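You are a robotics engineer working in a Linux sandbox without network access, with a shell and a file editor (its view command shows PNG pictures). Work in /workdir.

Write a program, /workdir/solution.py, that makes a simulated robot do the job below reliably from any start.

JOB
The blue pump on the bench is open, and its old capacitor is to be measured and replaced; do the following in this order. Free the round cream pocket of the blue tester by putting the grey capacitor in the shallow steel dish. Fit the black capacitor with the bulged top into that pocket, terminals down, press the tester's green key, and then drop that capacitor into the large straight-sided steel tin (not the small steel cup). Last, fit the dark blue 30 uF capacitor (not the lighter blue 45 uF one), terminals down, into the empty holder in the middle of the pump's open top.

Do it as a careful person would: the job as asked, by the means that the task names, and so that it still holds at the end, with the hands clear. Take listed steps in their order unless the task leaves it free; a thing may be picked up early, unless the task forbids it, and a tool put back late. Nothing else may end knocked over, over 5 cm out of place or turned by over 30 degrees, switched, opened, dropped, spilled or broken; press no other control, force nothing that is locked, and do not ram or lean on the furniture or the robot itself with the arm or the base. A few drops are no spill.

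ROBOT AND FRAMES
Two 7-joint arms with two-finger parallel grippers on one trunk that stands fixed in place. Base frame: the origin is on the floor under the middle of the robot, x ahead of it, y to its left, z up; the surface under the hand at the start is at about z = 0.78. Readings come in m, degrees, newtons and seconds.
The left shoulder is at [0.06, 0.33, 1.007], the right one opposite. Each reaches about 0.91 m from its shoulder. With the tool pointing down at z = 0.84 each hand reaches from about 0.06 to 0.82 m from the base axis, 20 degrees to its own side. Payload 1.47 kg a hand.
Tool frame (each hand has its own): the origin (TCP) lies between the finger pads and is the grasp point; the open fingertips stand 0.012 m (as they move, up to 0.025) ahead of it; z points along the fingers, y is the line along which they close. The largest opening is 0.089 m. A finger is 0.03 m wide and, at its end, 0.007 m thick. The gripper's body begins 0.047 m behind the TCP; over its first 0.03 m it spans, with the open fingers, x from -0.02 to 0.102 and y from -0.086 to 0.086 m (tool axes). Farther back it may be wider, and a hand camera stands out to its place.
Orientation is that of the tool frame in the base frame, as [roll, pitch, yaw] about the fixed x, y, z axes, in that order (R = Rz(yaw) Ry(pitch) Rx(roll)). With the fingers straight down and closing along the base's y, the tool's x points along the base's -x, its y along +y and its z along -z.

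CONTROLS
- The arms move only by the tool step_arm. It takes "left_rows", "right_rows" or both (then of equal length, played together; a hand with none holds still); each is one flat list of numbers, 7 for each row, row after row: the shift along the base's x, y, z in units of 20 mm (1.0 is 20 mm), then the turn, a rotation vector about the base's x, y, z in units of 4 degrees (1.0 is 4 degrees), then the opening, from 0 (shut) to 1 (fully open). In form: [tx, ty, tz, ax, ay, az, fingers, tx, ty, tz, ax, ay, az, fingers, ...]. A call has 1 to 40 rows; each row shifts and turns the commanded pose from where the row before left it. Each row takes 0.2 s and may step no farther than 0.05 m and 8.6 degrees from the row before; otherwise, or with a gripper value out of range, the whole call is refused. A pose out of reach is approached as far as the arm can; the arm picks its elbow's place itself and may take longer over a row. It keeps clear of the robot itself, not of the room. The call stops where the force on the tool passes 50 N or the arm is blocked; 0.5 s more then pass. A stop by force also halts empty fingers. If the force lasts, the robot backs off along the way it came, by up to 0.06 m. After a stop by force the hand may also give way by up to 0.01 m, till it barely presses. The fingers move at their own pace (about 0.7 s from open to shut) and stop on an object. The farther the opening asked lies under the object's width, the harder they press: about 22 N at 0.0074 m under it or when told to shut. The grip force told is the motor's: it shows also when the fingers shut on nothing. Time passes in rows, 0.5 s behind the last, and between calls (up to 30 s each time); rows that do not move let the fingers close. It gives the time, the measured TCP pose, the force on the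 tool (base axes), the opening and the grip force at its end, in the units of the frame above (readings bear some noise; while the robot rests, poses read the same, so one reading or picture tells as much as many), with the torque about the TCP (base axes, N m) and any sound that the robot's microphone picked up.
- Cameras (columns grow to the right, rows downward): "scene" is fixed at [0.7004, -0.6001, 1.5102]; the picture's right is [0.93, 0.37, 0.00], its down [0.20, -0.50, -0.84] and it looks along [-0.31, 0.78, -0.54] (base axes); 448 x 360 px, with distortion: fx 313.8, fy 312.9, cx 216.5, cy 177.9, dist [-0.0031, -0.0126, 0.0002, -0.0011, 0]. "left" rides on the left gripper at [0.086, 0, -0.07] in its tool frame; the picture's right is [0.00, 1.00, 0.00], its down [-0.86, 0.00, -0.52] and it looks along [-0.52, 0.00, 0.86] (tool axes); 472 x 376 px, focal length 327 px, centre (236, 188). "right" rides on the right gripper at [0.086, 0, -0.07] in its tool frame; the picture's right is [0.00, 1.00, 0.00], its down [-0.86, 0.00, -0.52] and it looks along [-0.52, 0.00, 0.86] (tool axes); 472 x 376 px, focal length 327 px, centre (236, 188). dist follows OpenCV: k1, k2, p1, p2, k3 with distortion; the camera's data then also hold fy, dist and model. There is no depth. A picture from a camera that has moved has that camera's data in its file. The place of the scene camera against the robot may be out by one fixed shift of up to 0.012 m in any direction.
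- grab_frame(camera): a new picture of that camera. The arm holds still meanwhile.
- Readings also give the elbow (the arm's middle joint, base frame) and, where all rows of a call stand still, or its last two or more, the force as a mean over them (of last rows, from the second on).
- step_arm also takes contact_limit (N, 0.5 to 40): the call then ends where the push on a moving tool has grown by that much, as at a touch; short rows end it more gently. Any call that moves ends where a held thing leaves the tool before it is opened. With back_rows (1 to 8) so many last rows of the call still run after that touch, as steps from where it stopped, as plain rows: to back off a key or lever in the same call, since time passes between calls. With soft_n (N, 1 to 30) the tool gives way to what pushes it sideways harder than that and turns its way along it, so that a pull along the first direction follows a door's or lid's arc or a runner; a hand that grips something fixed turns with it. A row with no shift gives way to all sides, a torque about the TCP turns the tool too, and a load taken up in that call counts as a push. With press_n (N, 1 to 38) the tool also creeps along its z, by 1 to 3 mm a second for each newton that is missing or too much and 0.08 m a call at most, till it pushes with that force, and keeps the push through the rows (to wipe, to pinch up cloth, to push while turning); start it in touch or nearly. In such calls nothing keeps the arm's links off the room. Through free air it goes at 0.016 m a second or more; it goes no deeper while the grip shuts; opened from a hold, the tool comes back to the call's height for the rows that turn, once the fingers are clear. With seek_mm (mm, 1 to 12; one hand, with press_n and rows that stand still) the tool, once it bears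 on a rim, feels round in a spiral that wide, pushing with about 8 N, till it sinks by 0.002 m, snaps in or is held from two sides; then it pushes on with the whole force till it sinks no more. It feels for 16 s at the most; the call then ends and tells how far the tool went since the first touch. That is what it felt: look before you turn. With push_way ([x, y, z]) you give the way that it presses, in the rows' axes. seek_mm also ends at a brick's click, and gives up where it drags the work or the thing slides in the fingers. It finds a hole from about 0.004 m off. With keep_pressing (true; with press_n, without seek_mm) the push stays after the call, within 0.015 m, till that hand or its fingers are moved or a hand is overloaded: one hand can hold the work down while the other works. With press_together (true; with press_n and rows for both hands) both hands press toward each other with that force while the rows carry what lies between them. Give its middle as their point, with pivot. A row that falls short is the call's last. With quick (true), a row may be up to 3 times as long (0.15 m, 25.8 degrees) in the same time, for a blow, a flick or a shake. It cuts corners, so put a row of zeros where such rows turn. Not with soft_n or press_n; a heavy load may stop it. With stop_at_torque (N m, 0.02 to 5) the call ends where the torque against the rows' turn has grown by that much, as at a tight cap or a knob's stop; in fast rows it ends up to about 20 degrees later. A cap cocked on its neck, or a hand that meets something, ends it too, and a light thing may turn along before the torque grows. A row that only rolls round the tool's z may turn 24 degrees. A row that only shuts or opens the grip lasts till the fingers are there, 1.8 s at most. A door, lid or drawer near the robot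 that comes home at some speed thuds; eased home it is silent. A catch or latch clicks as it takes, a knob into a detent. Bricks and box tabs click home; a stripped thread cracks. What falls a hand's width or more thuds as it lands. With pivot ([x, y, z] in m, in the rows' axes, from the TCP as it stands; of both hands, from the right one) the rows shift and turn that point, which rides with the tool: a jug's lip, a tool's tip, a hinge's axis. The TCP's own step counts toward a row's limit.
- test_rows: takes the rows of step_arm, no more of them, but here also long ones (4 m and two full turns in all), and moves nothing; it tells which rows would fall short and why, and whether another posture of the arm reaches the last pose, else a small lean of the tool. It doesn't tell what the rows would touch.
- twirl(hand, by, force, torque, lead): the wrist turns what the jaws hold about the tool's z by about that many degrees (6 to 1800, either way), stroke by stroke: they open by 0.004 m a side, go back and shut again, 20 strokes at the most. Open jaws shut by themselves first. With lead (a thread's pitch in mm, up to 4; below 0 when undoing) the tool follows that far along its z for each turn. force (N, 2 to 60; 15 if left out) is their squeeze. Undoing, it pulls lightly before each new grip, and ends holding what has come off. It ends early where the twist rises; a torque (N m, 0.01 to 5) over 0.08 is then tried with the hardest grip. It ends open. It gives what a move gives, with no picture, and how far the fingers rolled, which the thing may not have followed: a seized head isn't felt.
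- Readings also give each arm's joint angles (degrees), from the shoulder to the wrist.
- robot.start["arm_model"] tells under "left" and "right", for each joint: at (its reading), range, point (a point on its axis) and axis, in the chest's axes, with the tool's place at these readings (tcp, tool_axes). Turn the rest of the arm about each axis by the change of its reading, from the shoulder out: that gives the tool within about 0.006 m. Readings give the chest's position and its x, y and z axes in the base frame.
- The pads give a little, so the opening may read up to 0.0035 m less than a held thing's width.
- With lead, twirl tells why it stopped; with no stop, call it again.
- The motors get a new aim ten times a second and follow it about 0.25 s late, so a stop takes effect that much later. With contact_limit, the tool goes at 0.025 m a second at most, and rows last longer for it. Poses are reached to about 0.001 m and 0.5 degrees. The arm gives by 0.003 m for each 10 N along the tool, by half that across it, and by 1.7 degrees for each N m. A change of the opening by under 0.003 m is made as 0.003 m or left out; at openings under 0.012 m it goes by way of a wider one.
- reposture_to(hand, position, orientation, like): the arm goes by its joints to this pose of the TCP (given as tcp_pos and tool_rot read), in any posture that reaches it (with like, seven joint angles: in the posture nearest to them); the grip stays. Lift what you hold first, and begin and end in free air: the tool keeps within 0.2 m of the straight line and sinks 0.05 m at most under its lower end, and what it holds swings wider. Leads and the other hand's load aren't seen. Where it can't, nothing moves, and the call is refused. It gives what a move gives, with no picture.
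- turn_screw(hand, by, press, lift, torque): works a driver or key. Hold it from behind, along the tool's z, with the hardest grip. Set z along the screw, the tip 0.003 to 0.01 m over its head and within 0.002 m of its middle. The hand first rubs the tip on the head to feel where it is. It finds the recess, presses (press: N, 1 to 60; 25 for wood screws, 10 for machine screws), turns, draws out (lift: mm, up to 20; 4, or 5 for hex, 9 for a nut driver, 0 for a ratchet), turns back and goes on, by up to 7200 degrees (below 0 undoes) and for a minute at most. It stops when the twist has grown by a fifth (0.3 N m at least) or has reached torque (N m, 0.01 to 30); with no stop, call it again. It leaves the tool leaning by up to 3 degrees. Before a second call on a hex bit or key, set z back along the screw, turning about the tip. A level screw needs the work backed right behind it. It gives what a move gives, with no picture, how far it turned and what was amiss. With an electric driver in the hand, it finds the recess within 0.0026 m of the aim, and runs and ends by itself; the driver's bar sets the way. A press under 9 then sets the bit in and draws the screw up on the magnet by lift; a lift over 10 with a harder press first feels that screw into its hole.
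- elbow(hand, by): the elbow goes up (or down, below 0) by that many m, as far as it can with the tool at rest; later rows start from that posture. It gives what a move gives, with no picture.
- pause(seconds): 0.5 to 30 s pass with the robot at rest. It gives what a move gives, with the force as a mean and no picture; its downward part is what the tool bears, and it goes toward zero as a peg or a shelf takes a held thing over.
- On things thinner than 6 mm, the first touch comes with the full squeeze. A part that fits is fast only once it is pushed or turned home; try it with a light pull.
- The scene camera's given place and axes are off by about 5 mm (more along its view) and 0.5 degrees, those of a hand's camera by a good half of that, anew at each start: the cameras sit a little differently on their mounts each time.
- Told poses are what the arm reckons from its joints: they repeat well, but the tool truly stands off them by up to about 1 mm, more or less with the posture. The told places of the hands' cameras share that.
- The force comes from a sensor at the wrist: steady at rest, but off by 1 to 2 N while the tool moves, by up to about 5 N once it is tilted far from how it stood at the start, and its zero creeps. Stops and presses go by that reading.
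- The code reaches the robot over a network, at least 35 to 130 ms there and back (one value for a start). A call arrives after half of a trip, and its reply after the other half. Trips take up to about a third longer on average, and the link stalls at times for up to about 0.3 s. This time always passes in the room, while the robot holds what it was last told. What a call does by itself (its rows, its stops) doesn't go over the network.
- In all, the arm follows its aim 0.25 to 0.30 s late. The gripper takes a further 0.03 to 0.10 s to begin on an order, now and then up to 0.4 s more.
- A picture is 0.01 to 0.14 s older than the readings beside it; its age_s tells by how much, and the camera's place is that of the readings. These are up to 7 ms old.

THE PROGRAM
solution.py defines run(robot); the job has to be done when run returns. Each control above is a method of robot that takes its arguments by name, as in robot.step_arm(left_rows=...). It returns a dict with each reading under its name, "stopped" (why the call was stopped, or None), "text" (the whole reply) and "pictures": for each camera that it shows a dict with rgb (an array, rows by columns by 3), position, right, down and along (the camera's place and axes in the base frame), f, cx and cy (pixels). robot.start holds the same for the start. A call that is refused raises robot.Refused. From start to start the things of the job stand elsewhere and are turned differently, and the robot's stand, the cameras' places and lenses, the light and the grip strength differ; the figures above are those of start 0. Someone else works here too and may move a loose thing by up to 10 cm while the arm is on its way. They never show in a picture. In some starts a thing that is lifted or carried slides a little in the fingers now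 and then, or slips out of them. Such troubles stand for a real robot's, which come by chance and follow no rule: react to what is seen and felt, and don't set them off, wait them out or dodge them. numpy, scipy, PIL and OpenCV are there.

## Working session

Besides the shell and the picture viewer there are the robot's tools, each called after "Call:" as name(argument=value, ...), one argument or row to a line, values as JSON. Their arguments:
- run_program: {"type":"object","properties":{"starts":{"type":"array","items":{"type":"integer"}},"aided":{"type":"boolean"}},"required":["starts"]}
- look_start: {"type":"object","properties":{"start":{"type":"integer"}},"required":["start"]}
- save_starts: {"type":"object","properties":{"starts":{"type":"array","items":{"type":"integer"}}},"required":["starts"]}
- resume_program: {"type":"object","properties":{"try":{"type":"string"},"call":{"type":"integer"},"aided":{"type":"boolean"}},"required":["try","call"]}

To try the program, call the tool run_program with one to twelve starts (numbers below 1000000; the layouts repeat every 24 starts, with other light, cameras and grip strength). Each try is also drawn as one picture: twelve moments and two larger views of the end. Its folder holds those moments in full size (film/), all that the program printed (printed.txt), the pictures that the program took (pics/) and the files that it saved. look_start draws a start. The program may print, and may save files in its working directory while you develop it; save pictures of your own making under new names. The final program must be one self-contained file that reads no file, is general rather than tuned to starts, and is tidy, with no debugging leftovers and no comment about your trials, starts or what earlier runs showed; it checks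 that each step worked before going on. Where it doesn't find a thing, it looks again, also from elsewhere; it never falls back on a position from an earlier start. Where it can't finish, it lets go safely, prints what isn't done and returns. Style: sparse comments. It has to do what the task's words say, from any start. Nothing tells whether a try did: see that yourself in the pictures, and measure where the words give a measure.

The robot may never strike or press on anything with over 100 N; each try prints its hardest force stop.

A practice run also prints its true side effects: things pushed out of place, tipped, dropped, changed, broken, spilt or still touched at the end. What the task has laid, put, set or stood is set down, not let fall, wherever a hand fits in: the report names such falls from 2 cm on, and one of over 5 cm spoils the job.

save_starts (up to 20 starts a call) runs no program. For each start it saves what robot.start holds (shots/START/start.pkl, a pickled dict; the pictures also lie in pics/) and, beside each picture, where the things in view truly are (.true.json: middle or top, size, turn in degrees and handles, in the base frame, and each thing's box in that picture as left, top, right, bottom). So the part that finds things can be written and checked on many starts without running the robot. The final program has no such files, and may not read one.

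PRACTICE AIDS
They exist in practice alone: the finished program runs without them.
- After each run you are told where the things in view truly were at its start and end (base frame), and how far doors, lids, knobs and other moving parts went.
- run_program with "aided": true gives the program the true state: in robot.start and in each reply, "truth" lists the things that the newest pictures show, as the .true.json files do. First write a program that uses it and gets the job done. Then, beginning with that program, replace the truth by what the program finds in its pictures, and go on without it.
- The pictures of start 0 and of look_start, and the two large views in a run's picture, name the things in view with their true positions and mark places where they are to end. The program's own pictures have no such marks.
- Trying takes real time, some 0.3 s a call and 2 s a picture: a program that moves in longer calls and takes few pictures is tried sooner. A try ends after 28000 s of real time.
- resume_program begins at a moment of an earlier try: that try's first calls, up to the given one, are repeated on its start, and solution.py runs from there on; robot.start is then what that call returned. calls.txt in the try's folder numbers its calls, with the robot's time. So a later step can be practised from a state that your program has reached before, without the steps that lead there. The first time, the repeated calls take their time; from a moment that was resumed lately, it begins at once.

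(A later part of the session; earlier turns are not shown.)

View /workdir/v/a1.png

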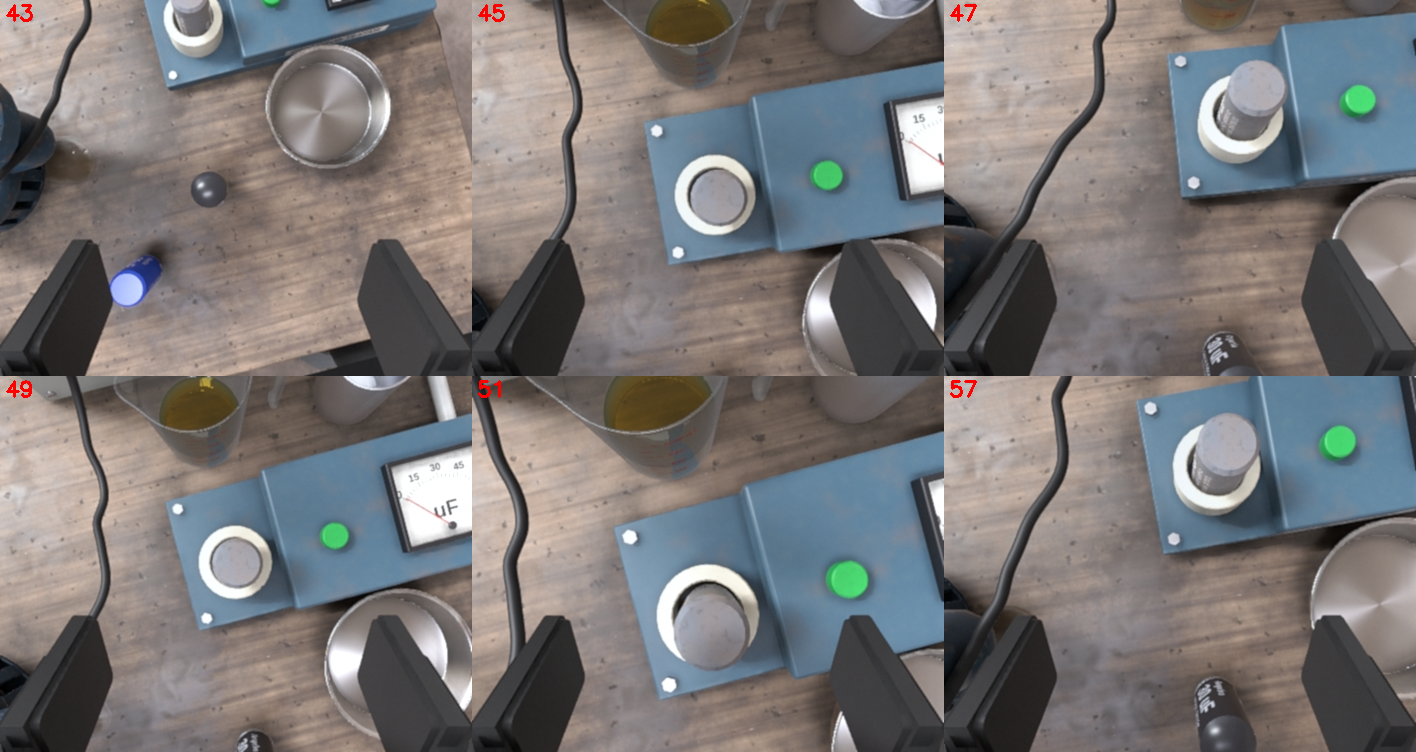

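View /workdir/v/a2.png

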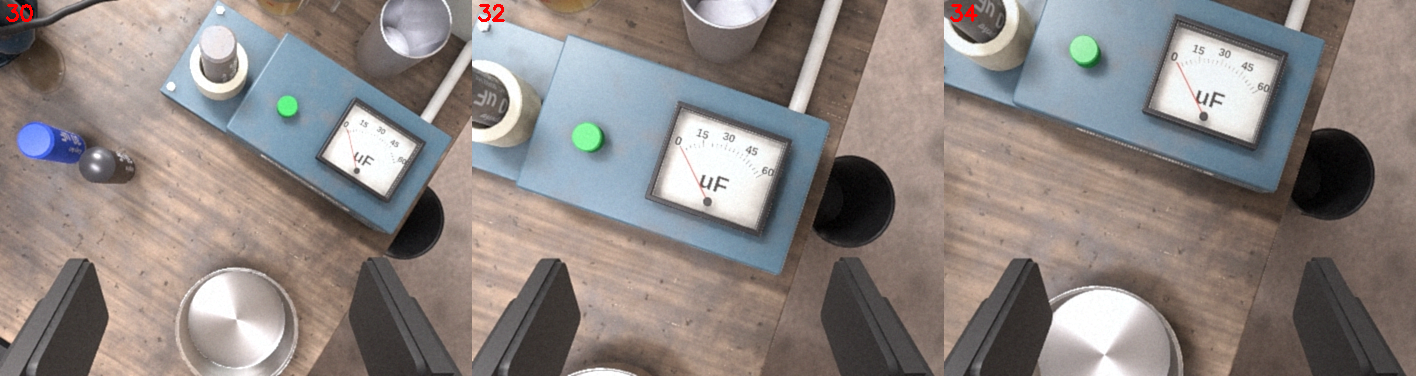

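```bash
cd /workdir && wc -l src/*.py && cat src/a_base.py src/b_motion.py
```

```text
  113 src/a_base.py
  279 src/b_motion.py
  346 src/c_eyes.py
   92 src/d_arm.py
  281 src/e_plan.py
  384 src/f_job.py
 1495 total
"""Test the pump's old capacitor, scrap it, and fit the new one."""
from dataclasses import dataclass

import cv2
import numpy as np
from scipy.spatial.transform import Rotation

UP = np.array([0.0, 0.0, 1.0])
BENCH_Z = 0.78
CARRY_Z = 0.895  # nothing loose on the bench stands higher

CAP_RADIUS = 0.02
CAP_LENGTH = {"grey": 0.085, "black": 0.09, "blue": 0.085}
KEY_RADIUS, KEY_TOP, KEY_TRAVEL, KEY_TO_POCKET = 0.012, 0.842, 0.004, 0.095


@dataclass(frozen=True)
class Round:
    """Measures of an upright round container."""
    inner: float
    outer: float
    floor: float
    rim: float


ROUNDS = {
    "pocket": Round(0.0225, 0.034, 0.801, 0.835),
    "holder": Round(0.022, 0.0245, 1.049, 1.094),
    "dish": Round(0.062, 0.075, 0.7935, 0.822),
    "tin": Round(0.057, 0.060, 0.784, 0.87),
    "spot": Round(0.0, 0.0, BENCH_Z, BENCH_Z),  # a free place on the bench, for taking a new grip
}
SOCKETS = ("pocket", "holder")


class Retry(Exception):
    """The step under way has to begin again with a new look."""


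class Regrip(Retry):
    """The load has to be set down and grasped anew."""


class GiveUp(Exception):
    """The job cannot be finished."""


def unit(v):
    return v / np.linalg.norm(v, axis=-1, keepdims=True)


def heading(yaw):
    yaw = np.asarray(yaw, float)
    return np.stack([np.cos(yaw), np.sin(yaw), 0 * yaw], -1)


def at_height(xy, z):
    return np.array([xy[0], xy[1], z])


def tool_axes(yaw, tilt):
    """Fingers closing level, leaning by tilt from straight down toward yaw, the camera leading."""
    out = heading(yaw)
    tilt = np.asarray(tilt, float)[..., None]
    x = np.cos(tilt) * out + np.sin(tilt) * UP
    z = np.sin(tilt) * out - np.cos(tilt) * UP
    return np.stack([x, np.cross(z, x), z], -1)


@dataclass
class Capacitor:
    """The middle of the terminal end, and the way from there to the top."""
    name: str
    foot: np.ndarray
    axis: np.ndarray

    @property
    def length(self):
        return CAP_LENGTH[self.name]

    @property
    def upright(self):
        return self.axis[2] > 0.98

    @property
    def middle(self):
        return self.point(self.length / 2)

    @property
    def axes(self):
        side = unit(np.cross(self.axis, (1e-4, 0, 1)))
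        return np.stack([side, np.cross(self.axis, side), self.axis], 1)

    def point(self, height):
        return self.foot + np.multiply.outer(height, self.axis)

    @property
    def underside(self):
        """The point on which it rests."""
        return self.foot if self.axis[2] > 0.7 else self.middle - CAP_RADIUS * UP

    def moved(self, turn, shift):
        return Capacitor(self.name, turn @ self.foot + shift, turn @ self.axis)

    def settled(self):
        """The same without the errors of measurement that the bench rules out."""
        if self.upright:
            return Capacitor(self.name, self.point(0.07) - 0.07 * UP, UP)
        ends = self.point(np.array([0, self.length]))
        if abs(self.axis[2]) < 0.15 and self.underside[2] < BENCH_Z + 0.007:
            ends[:, 2] = BENCH_Z + CAP_RADIUS
        return Capacitor(self.name, ends[0], unit(ends[1] - ends[0]))


# ---------------------------------------------------------------- obstacles

class Obstacles:
    """Upright tubes, boxes and rods, for distance queries."""

    def __init__(self, floor=BENCH_Z):
        self.floor = floor
        self.tubes, self.boxes, self.rods = [], [], []

    def tube(self, xy, outer, top, inner=-1.0, bottom=0.0):
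        self.tubes.append((xy[0], xy[1], outer, inner, top, bottom))

    def box(self, origin, axes, low, high, top):
        self.boxes.append((origin, axes, (np.add(low, high)) / 2, np.subtract(high, low) / 2, top))

    def rod(self, a, b, radius):
        self.rods.append((np.asarray(a, float), np.subtract(b, a), radius))

    def distance(self, points):
        def prism(side, end):
            return np.hypot(np.maximum(side, 0), np.maximum(end, 0)) + np.minimum(np.maximum(side, end), 0)

        x, y, z = points[..., 0], points[..., 1], points[..., 2]
        best = z - self.floor
        for cx, cy, outer, inner, top, bottom in self.tubes:
            r = np.hypot(x - cx, y - cy)
            best = np.minimum(best, prism(np.maximum(r - outer, inner - r), np.maximum(z - top, bottom - z)))
        for origin, axes, middle, half, top in self.boxes:
            d = np.abs((points[..., :2] - origin) @ axes.T - middle) - half
            side = np.linalg.norm(np.maximum(d, 0), axis=-1) + np.minimum(d.max(-1), 0)
            best = np.minimum(best, prism(side, z - top))
        for a, ab, radius in self.rods:
            t = np.clip((points - a) @ ab / (ab @ ab + 1e-12), 0, 1)
            best = np.minimum(best, np.linalg.norm(points - a - t[..., None] * ab, axis=-1) - radius)
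        return best


class Bench:
    """Where the things are, as last seen."""

    def __init__(self):
        self.places = {}
        self.capacitors = {}
        self.lost = {}  # where each missing capacitor was last

    def note(self, cap):
        self.capacitors[cap.name] = cap.settled()
        return self.capacitors[cap.name]

    def lose(self, name, near):
        self.capacitors.pop(name, None)
        self.lost[name] = near[:2]

    def axes(self):
        """The tester's depth (toward its switch box) and length (from key to pocket)."""
        along = unit(self.places["pocket"] - self.places["key"])
        return np.array([[along[1], -along[0]], along])

    def beside_pocket(self, offset):
        return self.places["pocket"] + offset @ self.axes()

    def holds(self, target, cap):
        shape, off = ROUNDS[target], np.linalg.norm(cap.middle[:2] - self.places[target])
        if target in SOCKETS:
            return cap.upright and off < 0.007 and abs(cap.foot[2] - shape.floor) < 0.008
        return off < shape.inner - 0.012 and cap.underside[2] < shape.rim - 0.008

    def obstacles(self, without=(), floor=BENCH_Z):
        found = Obstacles(floor)
        found.tube((-0.09, 0.0), 0.05, 2.0)  # the robot's mast
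        if "pocket" in self.places:
            self.add_tester(found)
        if "holder" in self.places:
            self.add_pump(found)
        for name, shape in ROUNDS.items():
            if name in self.places and shape.outer:
                found.tube(self.places[name], shape.outer, shape.rim, shape.inner)
                found.tube(self.places[name], shape.outer, shape.floor)
        for name, cap in self.capacitors.items():
            if name not in without:
                found.rod(cap.point(0.012), cap.point(cap.length - 0.012), CAP_RADIUS + 0.002)
        return found

    def add_tester(self, found):
        axes, pocket = self.axes(), self.places["pocket"]
        found.box(pocket, axes, (-0.072, -0.28), (0.072, 0.058), 0.802)
        found.box(pocket, axes, (-0.072, -0.28), (0.072, -0.045), 0.831)
        found.box(pocket, axes, (-0.05, -0.26), (0.05, -0.145), 0.842)  # its meter
        found.box(pocket, axes, (0.21, -0.29), (0.38, 0.19), 1.09)  # switch box
        found.box(pocket, axes, (0.175, -0.26), (0.21, 0.16), 1.02)  # its lever and plug
        found.tube(self.beside_pocket((0.29, -0.21)), 0.04, 2.0)  # its conduit
        found.tube(self.beside_pocket((0.147, 0.0)), 0.06, 0.905)  # jug
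        found.tube(self.beside_pocket((0.152, -0.155)), 0.05, 0.875)  # cup

    def add_pump(self, found):
        axes, holder = self.axes(), self.places["holder"]
        found.tube(holder, 0.08, ROUNDS["holder"].rim, ROUNDS["holder"].inner)
        found.tube(holder, 0.08, ROUNDS["holder"].floor)
        found.tube(holder, 0.092, 0.9, bottom=0.822)
        for corner in ((1, 1), (1, -1), (-1, 1), (-1, -1)):
            found.tube(holder + 0.062 * np.array(corner) @ axes, 0.018, 1.09, bottom=1.06)
            found.tube(holder + 0.062 * np.array(corner) @ axes, 0.006, 1.116, bottom=1.06)
        outlet = holder + (0, -0.12) @ axes
        found.rod(at_height(holder, 0.86), at_height(outlet, 0.86), 0.027)
        found.tube(outlet, 0.027, 1.085, bottom=0.86)
        found.tube(outlet, 0.048, 0.975, bottom=0.942)
        cord = [at_height(holder + offset @ axes, z) for offset, z in (
            ((-0.08, 0), 1.065), ((-0.12, -0.005), 1.055), ((-0.132, -0.007), 1.016), ((-0.11, -0.055), 0.97),
            ((-0.07, -0.103), 0.941), ((-0.012, -0.148), 0.912), ((0.055, -0.185), 0.891))]
        cord += [at_height(self.beside_pocket(offset), z) for offset, z in (
            ((0.02, 0.115), 0.865), ((0.11, 0.103), 0.842), ((0.19, 0.1), 0.88))]
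        for a, b in zip(cord, cord[1:]):
            found.rod(a, b, 0.008)


# --------------------------------------------------------------- kinematics

FULL_OPENING = 0.0887


def finger_tip(opening):
    """How far the fingertips stand ahead of the TCP; their links swing forward as they close."""
    return np.sqrt(0.055 ** 2 - (opening / 2 - 0.009) ** 2) - 0.030


def hand_balls(tcp, tool, opening, load=None):
    """Balls that cover the load, the fingers and the gripper at each pose; how many of them are load and fingers."""
    tip, half = finger_tip(opening), opening / 2
    near = [(*load.point(height), CAP_RADIUS + 0.002) for height in (0.018, 0.04, 0.065)] if load else []
    near += [(x, s * (half + 0.004), tip - back, 0.006)
             for s in (-1, 1) for x in (-0.01, 0.01) for back in (0.005, 0.018, 0.031)]
    links = [(0, s * y, z, r) for s in (-1, 1) for y, z, r in (
        (half + 0.014, tip - 0.045, 0.018), (half + 0.026, tip - 0.062, 0.018), (half / 2 + 0.04, -0.075, 0.026),
        (0.015, -0.07, 0.026), (0.042, -0.068, 0.024), (0.02, -0.095, 0.042), (0.015, -0.13, 0.045))]
    rest = [(0.088, 0, -0.078, 0.028), (0.062, 0, -0.11, 0.024), (0, 0, -0.17, 0.048), (0, 0, -0.21, 0.052),
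            (0, 0, -0.247, 0.056)]
    local = np.array(near + links + rest)
    return tcp[..., None, :] + local[:, :3] @ tool.swapaxes(-1, -2), local[:, 3], len(near)


class Kinematics:
    """One arm's joints, for many postures at once."""

    def __init__(self, start, hand):
        model = start["arm_model"][hand]
        chest, origin = np.array(start["chest axes"]).T, np.array(start["chest position"])
        self.zero = np.radians(model["at"])
        self.limits = np.radians(model["range"]) + np.radians([6, -6])
        self.limits[[1, 3], 0] = np.radians([-66, 38])  # the upper arm stays up, and the elbow bent
        self.points = np.array(model["point"]) @ chest.T + origin
        self.axes = unit(np.array(model["axis"]) @ chest.T)
        self.tcp = chest @ model["tcp"] + origin
        self.tool = Rotation.from_matrix(chest @ np.array(model["tool_axes"]).T).as_matrix()
        self.shoulder = self.points[0]
        self.sense = np.sign(self.axes[0, 2])

    def forward(self, q):
        turn, shift = np.eye(3)[None], np.zeros((1, 3))
        points, axes = np.empty((2, len(q), 7, 3))
        for j in range(7):
            points[:, j] = turn @ self.points[j] + shift
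            axes[:, j] = turn @ self.axes[j]
            k = np.cross(np.eye(3), self.axes[j])
            angle = (q[:, j] - self.zero[j])[:, None, None]
            turn = turn @ (np.eye(3) + np.sin(angle) * k + (1 - np.cos(angle)) * (k @ k))
            shift = points[:, j] - turn @ self.points[j]
        return turn @ self.tcp + shift, turn @ self.tool, points, axes

    def bearing(self, point):
        way = np.asarray(point)[..., :2] - self.shoulder[:2]
        return np.arctan2(way[..., 1], way[..., 0])

    def plain_posture(self, position, axes):
        """A first guess, with the elbow up and the whole arm in one upright plane."""
        flange = position - 0.247 * axes[..., 2]
        yaw = self.bearing(flange)
        out = heading(yaw)
        lean = np.arctan2((axes[..., 2] * out).sum(-1), -axes[..., 2, 2])
        r = ((flange - self.shoulder) * out).sum(-1) - 0.076 * np.cos(lean)
        z = flange[:, 2] - self.shoulder[2] - 0.076 * np.sin(lean)
        reach = np.clip(np.hypot(r, z), 0.15, 0.64)
        upper = np.arctan2(r, z) - np.arccos((reach ** 2 + 0.298 ** 2 - 0.351 ** 2) / (2 * reach * 0.298)) - 0.177
        bend = np.arccos((reach ** 2 - 0.298 ** 2 - 0.351 ** 2) / (2 * 0.298 * 0.351)) + 0.4
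        side = np.cross(UP, out)
        roll = np.arctan2(-(axes[..., 1] * out).sum(-1), -(axes[..., 1] * side).sum(-1))
        none = np.zeros_like(yaw)
        return np.stack([self.sense * yaw, upper, none, bend, none, np.pi - lean - upper - bend,
                         self.sense * roll], -1)

    def solve(self, position, axes, seed=None):
        """Joint angles for each pose, and whether they reach it; without a seed, the elbow is kept up."""
        position = np.atleast_2d(position)
        axes = np.broadcast_to(axes, (len(position), 3, 3))
        q = self.plain_posture(position, axes) if seed is None else np.broadcast_to(seed, (len(position), 7))
        pull = np.array([0, 0, -0.4, 0, -0.1, 0, 0]) * (seed is None)
        for step in range(24):
            q = np.clip(q, *self.limits.T)
            tcp, tool, points, joints = self.forward(q)
            turn = Rotation.from_matrix(axes @ tool.transpose(0, 2, 1)).as_rotvec()
            miss = np.hstack([position - tcp, 0.3 * turn])
            jac = np.concatenate([np.cross(joints, tcp[:, None] - points), 0.3 * joints], 2)
            drift = pull * q * (step < 16)
            want = miss - (drift[:, None] @ jac)[:, 0]
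            gram = jac.transpose(0, 2, 1) @ jac + 1e-4 * np.eye(6)
            change = drift + (jac @ np.linalg.solve(gram, want[..., None]))[..., 0]
            q = q + change / np.maximum(1, np.abs(change).max(1, keepdims=True) / 0.35)
        return np.clip(q, *self.limits.T), np.linalg.norm(miss, axis=1) < 0.0005

    def clearance(self, q, obstacles, opening, load=None):
        """The room left round the fingers and load, and round the rest of the arm."""
        tcp, tool, points, joints = self.forward(q)
        centres, radii, close = hand_balls(tcp, tool, opening, load)
        shoulder, elbow, wrist = points[:, 1], points[:, 3], points[:, 5]
        back = joints[:, 4] * np.sign(((elbow - wrist) * joints[:, 4]).sum(1, keepdims=True))
        links = [(wrist + t * back + s * 0.045 * joints[:, 5], 0.055) for t in (0, 0.07) for s in (-1, 1)]
        links += [(wrist + 0.14 * back, 0.07), (wrist + 0.21 * back, 0.07), (wrist + 0.28 * back, 0.08)]
        links += [(elbow, 0.1), ((elbow + shoulder) / 2, 0.075)]
        centres = np.hstack([centres] + [centre[:, None] for centre, _ in links])
        radii = np.append(radii, [radius for _, radius in links])
        room = obstacles.distance(centres) - radii
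        off_base = centres[:, :-4] - self.shoulder
        base = np.hypot(np.linalg.norm(off_base[..., :2], axis=-1), np.maximum(off_base[..., 2], 0))
        room[:, :-4] = np.minimum(room[:, :-4], base - 0.07 - radii[:-4])
        return room[:, :close].min(1), room[:, close:].min(1)

    def add_to(self, obstacles, q):
        (tcp,), (tool,), (points,), _ = self.forward(q[None])
        obstacles.tube(self.shoulder, 0.09, self.shoulder[2] + 0.08)
        obstacles.rod(tcp - 0.05 * tool[:, 2], tcp - 0.22 * tool[:, 2], 0.11)
        obstacles.rod(points[5], points[3], 0.12)
        obstacles.rod(points[3], self.shoulder, 0.13)  # as wide as the robot's own guard takes it

    def route(self, start, goal, obstacles, opening, load=None):
        """The shortest chain of straight joint moves, by up to two stops, that stays clear; or None."""
        def room(q):
            return np.minimum(*self.clearance(q, obstacles, opening, load))

        def clear(a, b):
            count = int(np.abs(b - a).max() / 0.03) + 2
            t = np.linspace(0, 1, count)
            ends = np.minimum(room(np.array([a, b])) - 0.002, 0.02)
            gone = 0.1 * np.abs(b - a).max()
            need = np.minimum(0.02, np.minimum(ends[0] + gone * t, ends[1] + gone * (1 - t)))
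            return (room(a + t[:, None] * (b - a)) >= need).all()

        if clear(start, goal):
            return [goal]
        (p0, p1), tools, _, _ = self.forward(np.array([start, goal]))
        tilt = np.arccos(-tools[:, 2, 2])
        spots, axes = [], []
        for t in (0, 0.25, 0.5, 0.75, 1):
            middle = p0 + t * (p1 - p0)
            far = np.linalg.norm(middle[:2] - self.shoulder[:2])
            for inward in (0, 0.08, 0.16, 0.26):
                for z in (1.0, 1.07, 1.15, 1.23, 1.32):
                    for swing in (-0.35, 0, 0.35):
                        yaw = self.bearing(middle) + swing
                        spots.append(at_height(self.shoulder + max(far - inward, 0.22) * heading(yaw), z))
                        axes.append(tool_axes(yaw, tilt[0] + t * (tilt[1] - tilt[0])))
        stops, reached = self.solve(np.array(spots), np.array(axes))
        raised, _ = self.solve(np.array([p + h * UP for p in (p0, p1) for h in (0.05, 0.12, 0.2)]),
                               np.repeat(tools, 3, 0), np.repeat([start, goal], 3, 0))
        stops = np.vstack([stops[reached], raised])
        stops = stops[room(stops) > 0.025]
        weight = np.array([1, 1, 0.6, 0.8, 0.3, 0.3, 0.15])
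        first, last = (np.linalg.norm((stops - end) * weight, axis=1) for end in (start, goal))
        for i in np.argsort(first + last)[:80]:
            if clear(start, stops[i]) and clear(stops[i], goal):
                return [stops[i], goal]
        outs = [i for i in np.argsort(2 * first + last)[:60] if clear(start, stops[i])]
        ins = [i for i in np.argsort(first + 2 * last)[:60] if clear(stops[i], goal)]
        pairs = sorted((first[i] + np.linalg.norm((stops[i] - stops[j]) * weight) + last[j], i, j)
                       for i in outs for j in ins)
        for _, i, j in pairs[:300]:
            if clear(stops[i], stops[j]):
                return [stops[i], stops[j], goal]
        return None
```

```bash
cd /workdir && cat src/c_eyes.py
```

```text
# ------------------------------------------------------------------- seeing

CAMERA_PLACE = np.array([0.086, 0, -0.07])
CAMERA_AXES = np.array([[0, 1, 0], [-0.8557, 0, -0.5175], [-0.5175, 0, 0.8557]])
CELL = 0.0025  # of the plan views that are searched

# The straight edges of one open finger's outline, in the tool frame.
FINGER_EDGES = np.array([[(15, 52.5, -4), (15, 52.3, 8)], [(15, 50.5, 10.4), (15, 47, 10.3)],
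                         [(11, 44.4, 9.7), (-11, 44.4, 9.7)], [(-14.3, 44.4, 7), (-13.4, 44.4, -16)]]) / 1000
PADS = np.array([(x, y, z) for x in (-3, 0, 3) for y in (-44.4, 44.4) for z in (-10, -6, -2)]) / 1000
# Radius and height of the circles that each round thing shows from above.
CIRCLES = {
    "key": [(0.012, KEY_TOP)],
    "pocket": [(0.0234, 0.835), (0.034, 0.835)],
    "holder": [(0.0217, 1.094), (0.0244, 1.094), (0.0655, 1.095), (0.0773, 1.0925)],
    "dish": [(0.0752, 0.822), (0.063, 0.794)],
    "tin": [(0.0597, 0.8693), (0.058, 0.782)],
}
# Radius and height along each capacitor, from its terminals up.
CAN = [(0.0185, 0), (0.0202, 0.003), (0.0202, 0.007), (0.02, 0.082)]
PROFILES = {"grey": CAN + [(0.017, 0.085)], "blue": CAN + [(0.017, 0.085)],
            "black": CAN + [(0.014, 0.0865), (0.008, 0.089), (0.002, 0.09)]}
# Heights at which a capacitor may come to rest: the bench, the dish or pocket, the tester, the holder, the pump.
LEVELS = (BENCH_Z, 0.8, 0.83, 1.049, 1.09)


def ramp(value, low, high):
    return np.clip((value - low) / (high - low), 0, 1)


def circle(radius, z, count=48):
    """Points on a level circle, and its direction there."""
    angles = np.linspace(0, 2 * np.pi, count, endpoint=False)
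    return radius * heading(angles) + z * UP, heading(angles + np.pi / 2)


def circles_outline(circles):
    points, tangents = np.hstack([circle(*c) for c in circles])
    return lambda eye: (points, tangents)


def finger_outline(eye):
    edges = np.vstack([FINGER_EDGES, FINGER_EDGES * (1, -1, 1)])
    ways = edges[:, 1] - edges[:, 0]
    return np.vstack([edges[:, 0] + t * ways for t in np.linspace(0, 1, 8)]), np.tile(ways, (8, 1))


def capacitor_outline(name):
    skin = np.vstack([circle(*ring)[0] for ring in PROFILES[name]])
    creases = np.hstack([circle(*CAN[-1], 24)] + [circle(*PROFILES[name][-1], 72)] * (name != "black"))

    def outline(eye):
        along = unit(skin.mean(0) - eye)
        side = unit(np.cross(along, (0.36, 0.8, 0.48)))
        local = (skin - eye) @ np.array([side, np.cross(along, side), along]).T
        flat = local[:, :2] / local[:, 2:]
        hull = cv2.convexHull(flat.astype(np.float32), returnPoints=False)[:, 0]
        hull = np.append(hull, hull[0])
        run = np.append(0, np.cumsum(np.linalg.norm(np.diff(flat[hull], axis=0), axis=1)))
        index, part = np.divmod(np.interp(np.arange(80) / 80 * run[-1], run, np.arange(len(hull))), 1)
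        corners, ways = skin[hull], np.diff(skin[hull], axis=0)
        index = index.astype(int)
        border = np.array([corners[index] + part[:, None] * ways[index], ways[index]])
        return np.hstack([border, creases]) if along[2] < -0.6 else border

    return outline


def freedom(shifts, turns=(), pivot=(0, 0, 0)):
    """The likely errors of a pose, as rows of a shift and a turn about its origin."""
    return np.array([(*shift, 0, 0, 0) for shift in shifts] + [(*np.cross(pivot, turn), *turn) for turn in turns])


def align(views, outline, turn, shift, errors, reaches):
    """Move a shape till its outline lies on the pictures' edges; also tell how much of it then has one."""
    total = np.zeros(len(errors))
    for reach in reaches:
        found = []
        for view in views:
            points, tangents = outline(turn.T @ (view.place - shift))
            levers = points @ turn.T
            seen, slope, miss, strength = view.edges(levers + shift, tangents @ turn.T, reach)
            found.append(np.c_[slope, np.cross(levers, slope), miss, strength][seen])
        found = np.vstack(found)
        in_sight = min(len(found) / len(points) / 0.6, 1)
        if in_sight < 0.3:
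            return turn, shift, 0.0
        rows, miss, strength = found[:, :6] @ errors.T, found[:, 6], found[:, 7]
        step = np.zeros(len(errors))
        for scale in reach * np.array([1, 0.5, 0.25, 0.25]):
            weighted = rows.T * strength / (scale ** 2 + (miss - rows @ step) ** 2) / 3
            step = np.linalg.solve(weighted @ rows + np.eye(len(errors)), weighted @ miss - total)
        total += step
        twist = step @ errors
        turn, shift = Rotation.from_rotvec(twist[3:]).as_matrix() @ turn, shift + twist[:3]
    return turn, shift, in_sight * np.mean(strength * np.exp(-0.5 * (miss - rows @ step) ** 2))


def edge_field(image):
    """The gradient squared as a complex number, so that both senses of an edge count alike."""
    gradient = (cv2.Sobel(image, -1, 1, 0) + 1j * cv2.Sobel(image, -1, 0, 1)) / 8
    return np.atleast_3d(gradient ** 2).sum(2)


def correlate(image, kernel):
    return cv2.filter2D(np.float32(image), -1, np.float32(kernel), borderType=cv2.BORDER_CONSTANT)


class Camera:
    """A hand's camera; its true seat and its colour cast are learnt from how it shows the open fingers."""

    def __init__(self):
        self.place, self.axes = CAMERA_PLACE, CAMERA_AXES
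        self.fingers, self.casts = [], []

    def calibrate(self, picture):
        view = View(picture, Camera(), np.zeros(3), np.eye(3))
        dark = np.percentile(view.sample(view.lab[..., 0], view.project(PADS)), 35)
        self.fingers.append(np.minimum(view.lab[..., :1], dark + 25))
        view.lab = np.mean(self.fingers, 0)
        errors = freedom(0.003 * np.eye(3), 0.003 * np.eye(3), CAMERA_PLACE)
        guesses = 0.0045 * np.mgrid[-2:3, -2:3, -2:3].reshape(3, -1).T
        fits = [align([view], finger_outline, np.eye(3), guess, errors, (14, 8, 4, 2)) for guess in guesses]
        _, shift, _ = max(fits, key=lambda fit: fit[2])
        turn, shift, _ = align([view], finger_outline, np.eye(3), shift, errors, (5, 3, 2, 2))
        self.place, self.axes = turn.T @ (CAMERA_PLACE - shift), CAMERA_AXES @ turn
        self.casts.append(np.median(view.sample(view.log, view.project(PADS @ turn.T + shift)), 0))


class View:
    """One picture of a hand's camera, taken with the tool at a known pose."""

    def __init__(self, picture, camera, tcp, tool):
        self.camera, self.tcp, self.tool = camera, tcp, tool
        self.focal, self.centre = picture["f"], np.array([picture["cx"], picture["cy"]]) - 0.5
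        rgb = cv2.GaussianBlur(np.float32(picture["rgb"]), (0, 0), 0.8)
        self.lab = cv2.cvtColor(rgb / 255, cv2.COLOR_RGB2Lab)
        self.log = np.log(rgb + 8)
        self.open = np.zeros(rgb.shape[:2], np.float32)
        self.open[3:-3, 3:-3] = 1
        self.colours = {}

    @property
    def place(self):
        return self.tcp + self.tool @ self.camera.place

    @property
    def axes(self):
        return self.camera.axes @ self.tool.T

    def project(self, points):
        local = (points - self.place) @ self.axes.T
        return self.focal * local[..., :2] / np.maximum(local[..., 2:], 0.01) + self.centre

    def sample(self, image, pixels):
        flat = np.float32(pixels).reshape(-1, 1, 2)
        return cv2.remap(image, flat, None, cv2.INTER_LINEAR).reshape(pixels.shape[:-1] + image.shape[2:]).squeeze()

    def shows(self, cap):
        return self.sample(self.open, self.project(cap.point(np.linspace(0, cap.length, 8)))).min() > 0.9

    def cover(self, points):
        """Leave out of account what lies behind the hull of these points."""
        cv2.fillConvexPoly(self.open, cv2.convexHull(np.int32(self.project(points))), 0)

    def cover_fingers(self, opening):
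        half, tip = opening / 2, finger_tip(opening)
        for side in (-1, 1):
            corners = [(x, side * (half + out), tip - back) for x in (-0.016, 0.016)
                       for out, back in ((-0.001, 0), (0.009, 0), (-0.001, 0.05), (0.028, 0.05))]
            self.cover(self.tcp + np.array(corners) @ self.tool.T)

    def colour(self, name):
        """How well each pixel suits a thing's colour, from 0 to 1."""
        if not self.colours:
            red, green, blue = np.moveaxis(self.log - np.mean(self.camera.casts, 0), 2, 0)
            red, blue, light = red - green, blue - green, green - np.median(green[self.open > 0])
            self.colours = {
                "key": ramp(-red - blue, 0.5, 1.0),
                # Only the dark blue capacitor earns the second part; the first allows for glare on it.
                "blue": 0.45 * ramp(blue + 0.75 * red, 0.05, 0.15) * ramp(blue, 0.1, 0.2) + 0.55 * ramp(blue, 0.58, 0.66),
                "black": ramp(np.hypot(red + 0.04, blue - 0.06), 0.1, 0.05) * ramp(light, 0.2, -0.05),
                "grey": ramp(np.hypot(red + 0.04, blue - 0.045), 0.07, 0.03) * ramp(abs(light - 0.2), 0.5, 0.3),
            }
        return self.colours[name]

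    def edges(self, points, tangents, reach):
        """For each point of an outline: whether it is in sight, how it moves across the outline in the
        picture as it shifts, how many pixels away the likeliest edge lies, and how clear that is."""
        pixels = self.project(points)
        across = unit(self.project(points + 1e-4 * unit(tangents)) - pixels + 1e-9) @ [[0, 1], [-1, 0]]
        slope = ((self.project(points[:, None] + 1e-4 * np.eye(3)) - pixels[:, None]) @ across[..., None])[..., 0] / 1e-4
        offsets = np.arange(-reach - 1, reach + 1.1, 0.5)
        strip = np.atleast_3d(self.sample(self.lab, pixels[:, None] + offsets[:, None] * across[:, None]))
        change = np.linalg.norm(strip[:, 2:] - strip[:, :-2], axis=2)
        before, peak, after, offsets = change[:, :-2], change[:, 1:-1], change[:, 2:], offsets[2:-2]
        strength = peak / (peak + 2) * ((peak >= before) & (peak >= after))
        best = np.arange(len(points)), (np.sqrt(peak) * strength * np.exp(-(offsets / reach) ** 2)).argmax(1)
        miss = offsets + 0.25 * (before - after) / np.minimum(before - 2 * peak + after, -1e-3)
        return self.sample(self.open, pixels) > 0.9, slope, miss[best], strength[best]

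    def plan(self, image, corner, size, z):
        """The picture laid on a level plane: rows run along y and columns along x."""
        lens = np.array([[self.focal, 0, self.centre[0]], [0, self.focal, self.centre[1]], [0, 0, 1]])
        to_pixels = lens @ self.axes @ np.array([(CELL, 0, 0), (0, CELL, 0), at_height(corner, z) - self.place]).T
        blur = max(0.6 * CELL * self.focal / max(self.place[2] - z, 0.1), 0.5)
        plan = cv2.warpPerspective(cv2.GaussianBlur(image, (0, 0), blur), to_pixels, (size, size),
                                   flags=cv2.INTER_LINEAR | cv2.WARP_INVERSE_MAP, borderMode=cv2.BORDER_REPLICATE)
        cells = np.arange(size)
        plan[to_pixels[2, 0] * cells + to_pixels[2, 1] * cells[:, None] + to_pixels[2, 2] < 0.05] = 0
        return plan


class Search:
    """Matches flat shapes against several views, over a square of the bench."""

    def __init__(self, views, centre, reach, colour=None):
        self.views, self.reach, self.colour = views, reach, colour
        self.half = int((reach + 0.08) / CELL)
        self.corner = centre[:2] - self.half * CELL
        self.layers = {}

    def layer(self, view, z):
        def plan(image):
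            return view.plan(image, self.corner, 2 * self.half + 1, z)

        if (view, z) not in self.layers:
            field, seen = edge_field(plan(view.lab)), np.float32(plan(view.open) > 0.97)
            tint = seen * plan(view.colour(self.colour)) if self.colour else None
            self.layers[view, z] = seen, seen * field / (np.abs(field) + 2), tint
        return self.layers[view, z]

    def scores(self, shapes):
        """A map of how well shapes with a common middle match; each is a mask and its height."""
        total, weight = 0, 0.3
        for view in self.views:
            score = 0
            for mask, z in shapes:
                seen, field, tint = self.layer(view, z)
                kernel = edge_field(cv2.GaussianBlur(mask, (0, 0), 0.6))
                kernel /= np.abs(kernel).sum()
                score += correlate(field.real, kernel.real) + correlate(field.imag, kernel.imag)
                weight += cv2.blur(seen, (len(mask) - 14,) * 2) / len(shapes)
                if self.colour:
                    border = cv2.dilate(mask, np.ones((7, 7))) - mask
                    score += correlate(tint, mask / mask.sum() - 0.7 * border / border.sum())
            total += cv2.dilate(score / len(shapes), np.ones((3, 3)))
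        return cv2.GaussianBlur(total / weight, (0, 0), 1)

    def best(self, shapes, count):
        """The best places for the shapes, each after its score."""
        scores = self.scores(shapes)
        cells = np.argwhere(scores == cv2.dilate(scores, np.ones((15, 15))))
        cells = cells[np.linalg.norm(cells - self.half, axis=1) * CELL <= self.reach]
        cells = cells[np.argsort(-scores[tuple(cells.T)])[:count]]
        return [(scores[tuple(cell)], self.corner + CELL * cell[::-1]) for cell in cells]


def flat_shape(radius, length=0.0, yaw=0.0):
    """The mask of a disc or, with a length, of a bar."""
    half = int(max(radius, length / 2) / CELL) + 7
    y, x = CELL * np.mgrid[-half:half + 1, -half:half + 1]
    depth = radius - np.hypot(x, y)
    if length:
        along, across = x * np.cos(yaw) + y * np.sin(yaw), y * np.cos(yaw) - x * np.sin(yaw)
        depth = np.minimum(radius - np.abs(across), length / 2 - np.abs(along))
    return np.float32(ramp(depth, -CELL / 2, CELL / 2))


def fit_round(views, name, place, reaches=(9, 5, 3, 2, 2)):
    _, shift, support = align(views, circles_outline(CIRCLES[name]), np.eye(3), at_height(place, 0),
                              freedom(0.01 * np.eye(3)[:2]), reaches)
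    return shift[:2], support


def search_round(views, name, centre, reach):
    """Where a round thing stands within reach of the centre, or None."""
    colour, enough = ("key", 0.8) if name == "key" else (None, 0.38)
    search = Search(views, centre, reach, colour)
    fits = [(score, *fit_round(views, name, place, (4, 3, 2, 2)))
            for score, place in search.best([(flat_shape(radius), z) for radius, z in CIRCLES[name]], 3)]
    fits = [fit for fit in fits if fit[0] > enough and fit[2] > 0.46]
    return max(fits, key=lambda fit: fit[0] + fit[2])[1] if fits else None


def body_colour(view, cap):
    """How well the pixels that would show the capacitor's upper part suit it."""
    points = np.vstack([circle(0.013, z, 12)[0] for z in (0.035, 0.05, 0.065, 0.075)])
    pixels = view.project(points @ cap.axes.T + cap.foot)
    return view.sample(view.colour(cap.name), pixels)[view.sample(view.open, pixels) > 0.9]


def fit_capacitor(views, cap, errors=None, reaches=(9, 5, 3, 2, 2)):
    """Refine a guess; the marks tell how well the outline and the colour agree."""
    if errors is None:
        height, pitch, swivel = {1: (0.001, 0.02, 0.02), 0: (0.002, 0.05, 0.15)}.get(cap.axis[2], (0.004, 0.15, 0.15))
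        errors = freedom(np.diag([0.01, 0.01, height]), [[pitch], [swivel]] * cap.axes.T[:2], cap.middle - cap.foot)
    turn, foot, support = align(views, capacitor_outline(cap.name), cap.axes, cap.foot, errors, reaches)
    cap = Capacitor(cap.name, foot, turn[:, 2])
    colour = np.concatenate([body_colour(view, cap) for view in views])
    return cap, support, colour.sum() / (len(colour) + 1)


def bright_end_first(views, cap):
    """Turn a lying capacitor end for end if need be: its terminal end bears a bright band."""
    def light(view, end):
        facing = circle(CAP_RADIUS, 0)[0] @ cap.axes.T
        facing = facing[facing @ unit(view.place - cap.middle) > 0.4 * CAP_RADIUS]
        return max(np.median(view.sample(view.lab[..., 0], view.project(end.point(height) + facing)))
                   for height in (0.003, 0.005, 0.007))

    ends = cap, Capacitor(cap.name, cap.point(cap.length), -cap.axis)
    return max(ends, key=lambda end: sum(light(view, end) for view in views))


def search_capacitor(views, name, centre, reach, levels=(BENCH_Z,), fallen=False):
    """Poses that the capacitor may have, the likeliest first, each with its marks."""
    search, length = Search(views, centre, reach, name), CAP_LENGTH[name]
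    standing = [(score, Capacitor(name, at_height(xy, level), UP)) for level in levels
                for score, xy in search.best([(flat_shape(CAP_RADIUS), level + 0.082)], 2)]
    guesses = [cap for _, cap in sorted(standing, key=lambda guess: -guess[0])[:6]]
    if fallen:
        lying = [(score, at_height(xy, level + CAP_RADIUS), yaw) for level in levels for yaw in np.arange(12) * np.pi / 12
                 for score, xy in search.best([(flat_shape(CAP_RADIUS, length, yaw), level + CAP_RADIUS)], 2)]
        for _, middle, yaw in sorted(lying, key=lambda guess: -guess[0])[:8]:
            for pitch in np.radians([0, 180, 22, 158, 50, 130]):
                axis = np.cos(pitch) * heading(yaw) + np.sin(pitch) * UP
                guesses.append(Capacitor(name, middle - length / 2 * axis + 0.03 * np.sin(pitch) * UP, axis))
    fits = [fit_capacitor(views, guess) for guess in guesses]
    return sorted(fits, key=lambda fit: -fit[1] - 0.7 * fit[2])


def fit_load(view, load):
    """Where the held capacitor sits between the pads now; it may have slid down or swivelled."""
    held, (x, y, z) = load.moved(view.tool, view.tcp), view.tool.T
    fits = []
    for slide in np.arange(-2, 7) * 0.007:
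        guess = held.moved(np.eye(3), -slide * UP)
        loose = 2.5 if slide else 1.0
        errors = freedom([0.0015 * loose * x, 0.0015 * loose * z, 0.0003 * y, 0.003 * UP], [0.02 * loose * y],
                         view.tcp - guess.foot)
        cap, support, _ = fit_capacitor([view], guess, errors)
        fits.append((support + 0.03 * (slide == 0), cap))
    support, cap = max(fits, key=lambda fit: fit[0])
    return cap.moved(view.tool.T, -view.tool.T @ view.tcp), support
```

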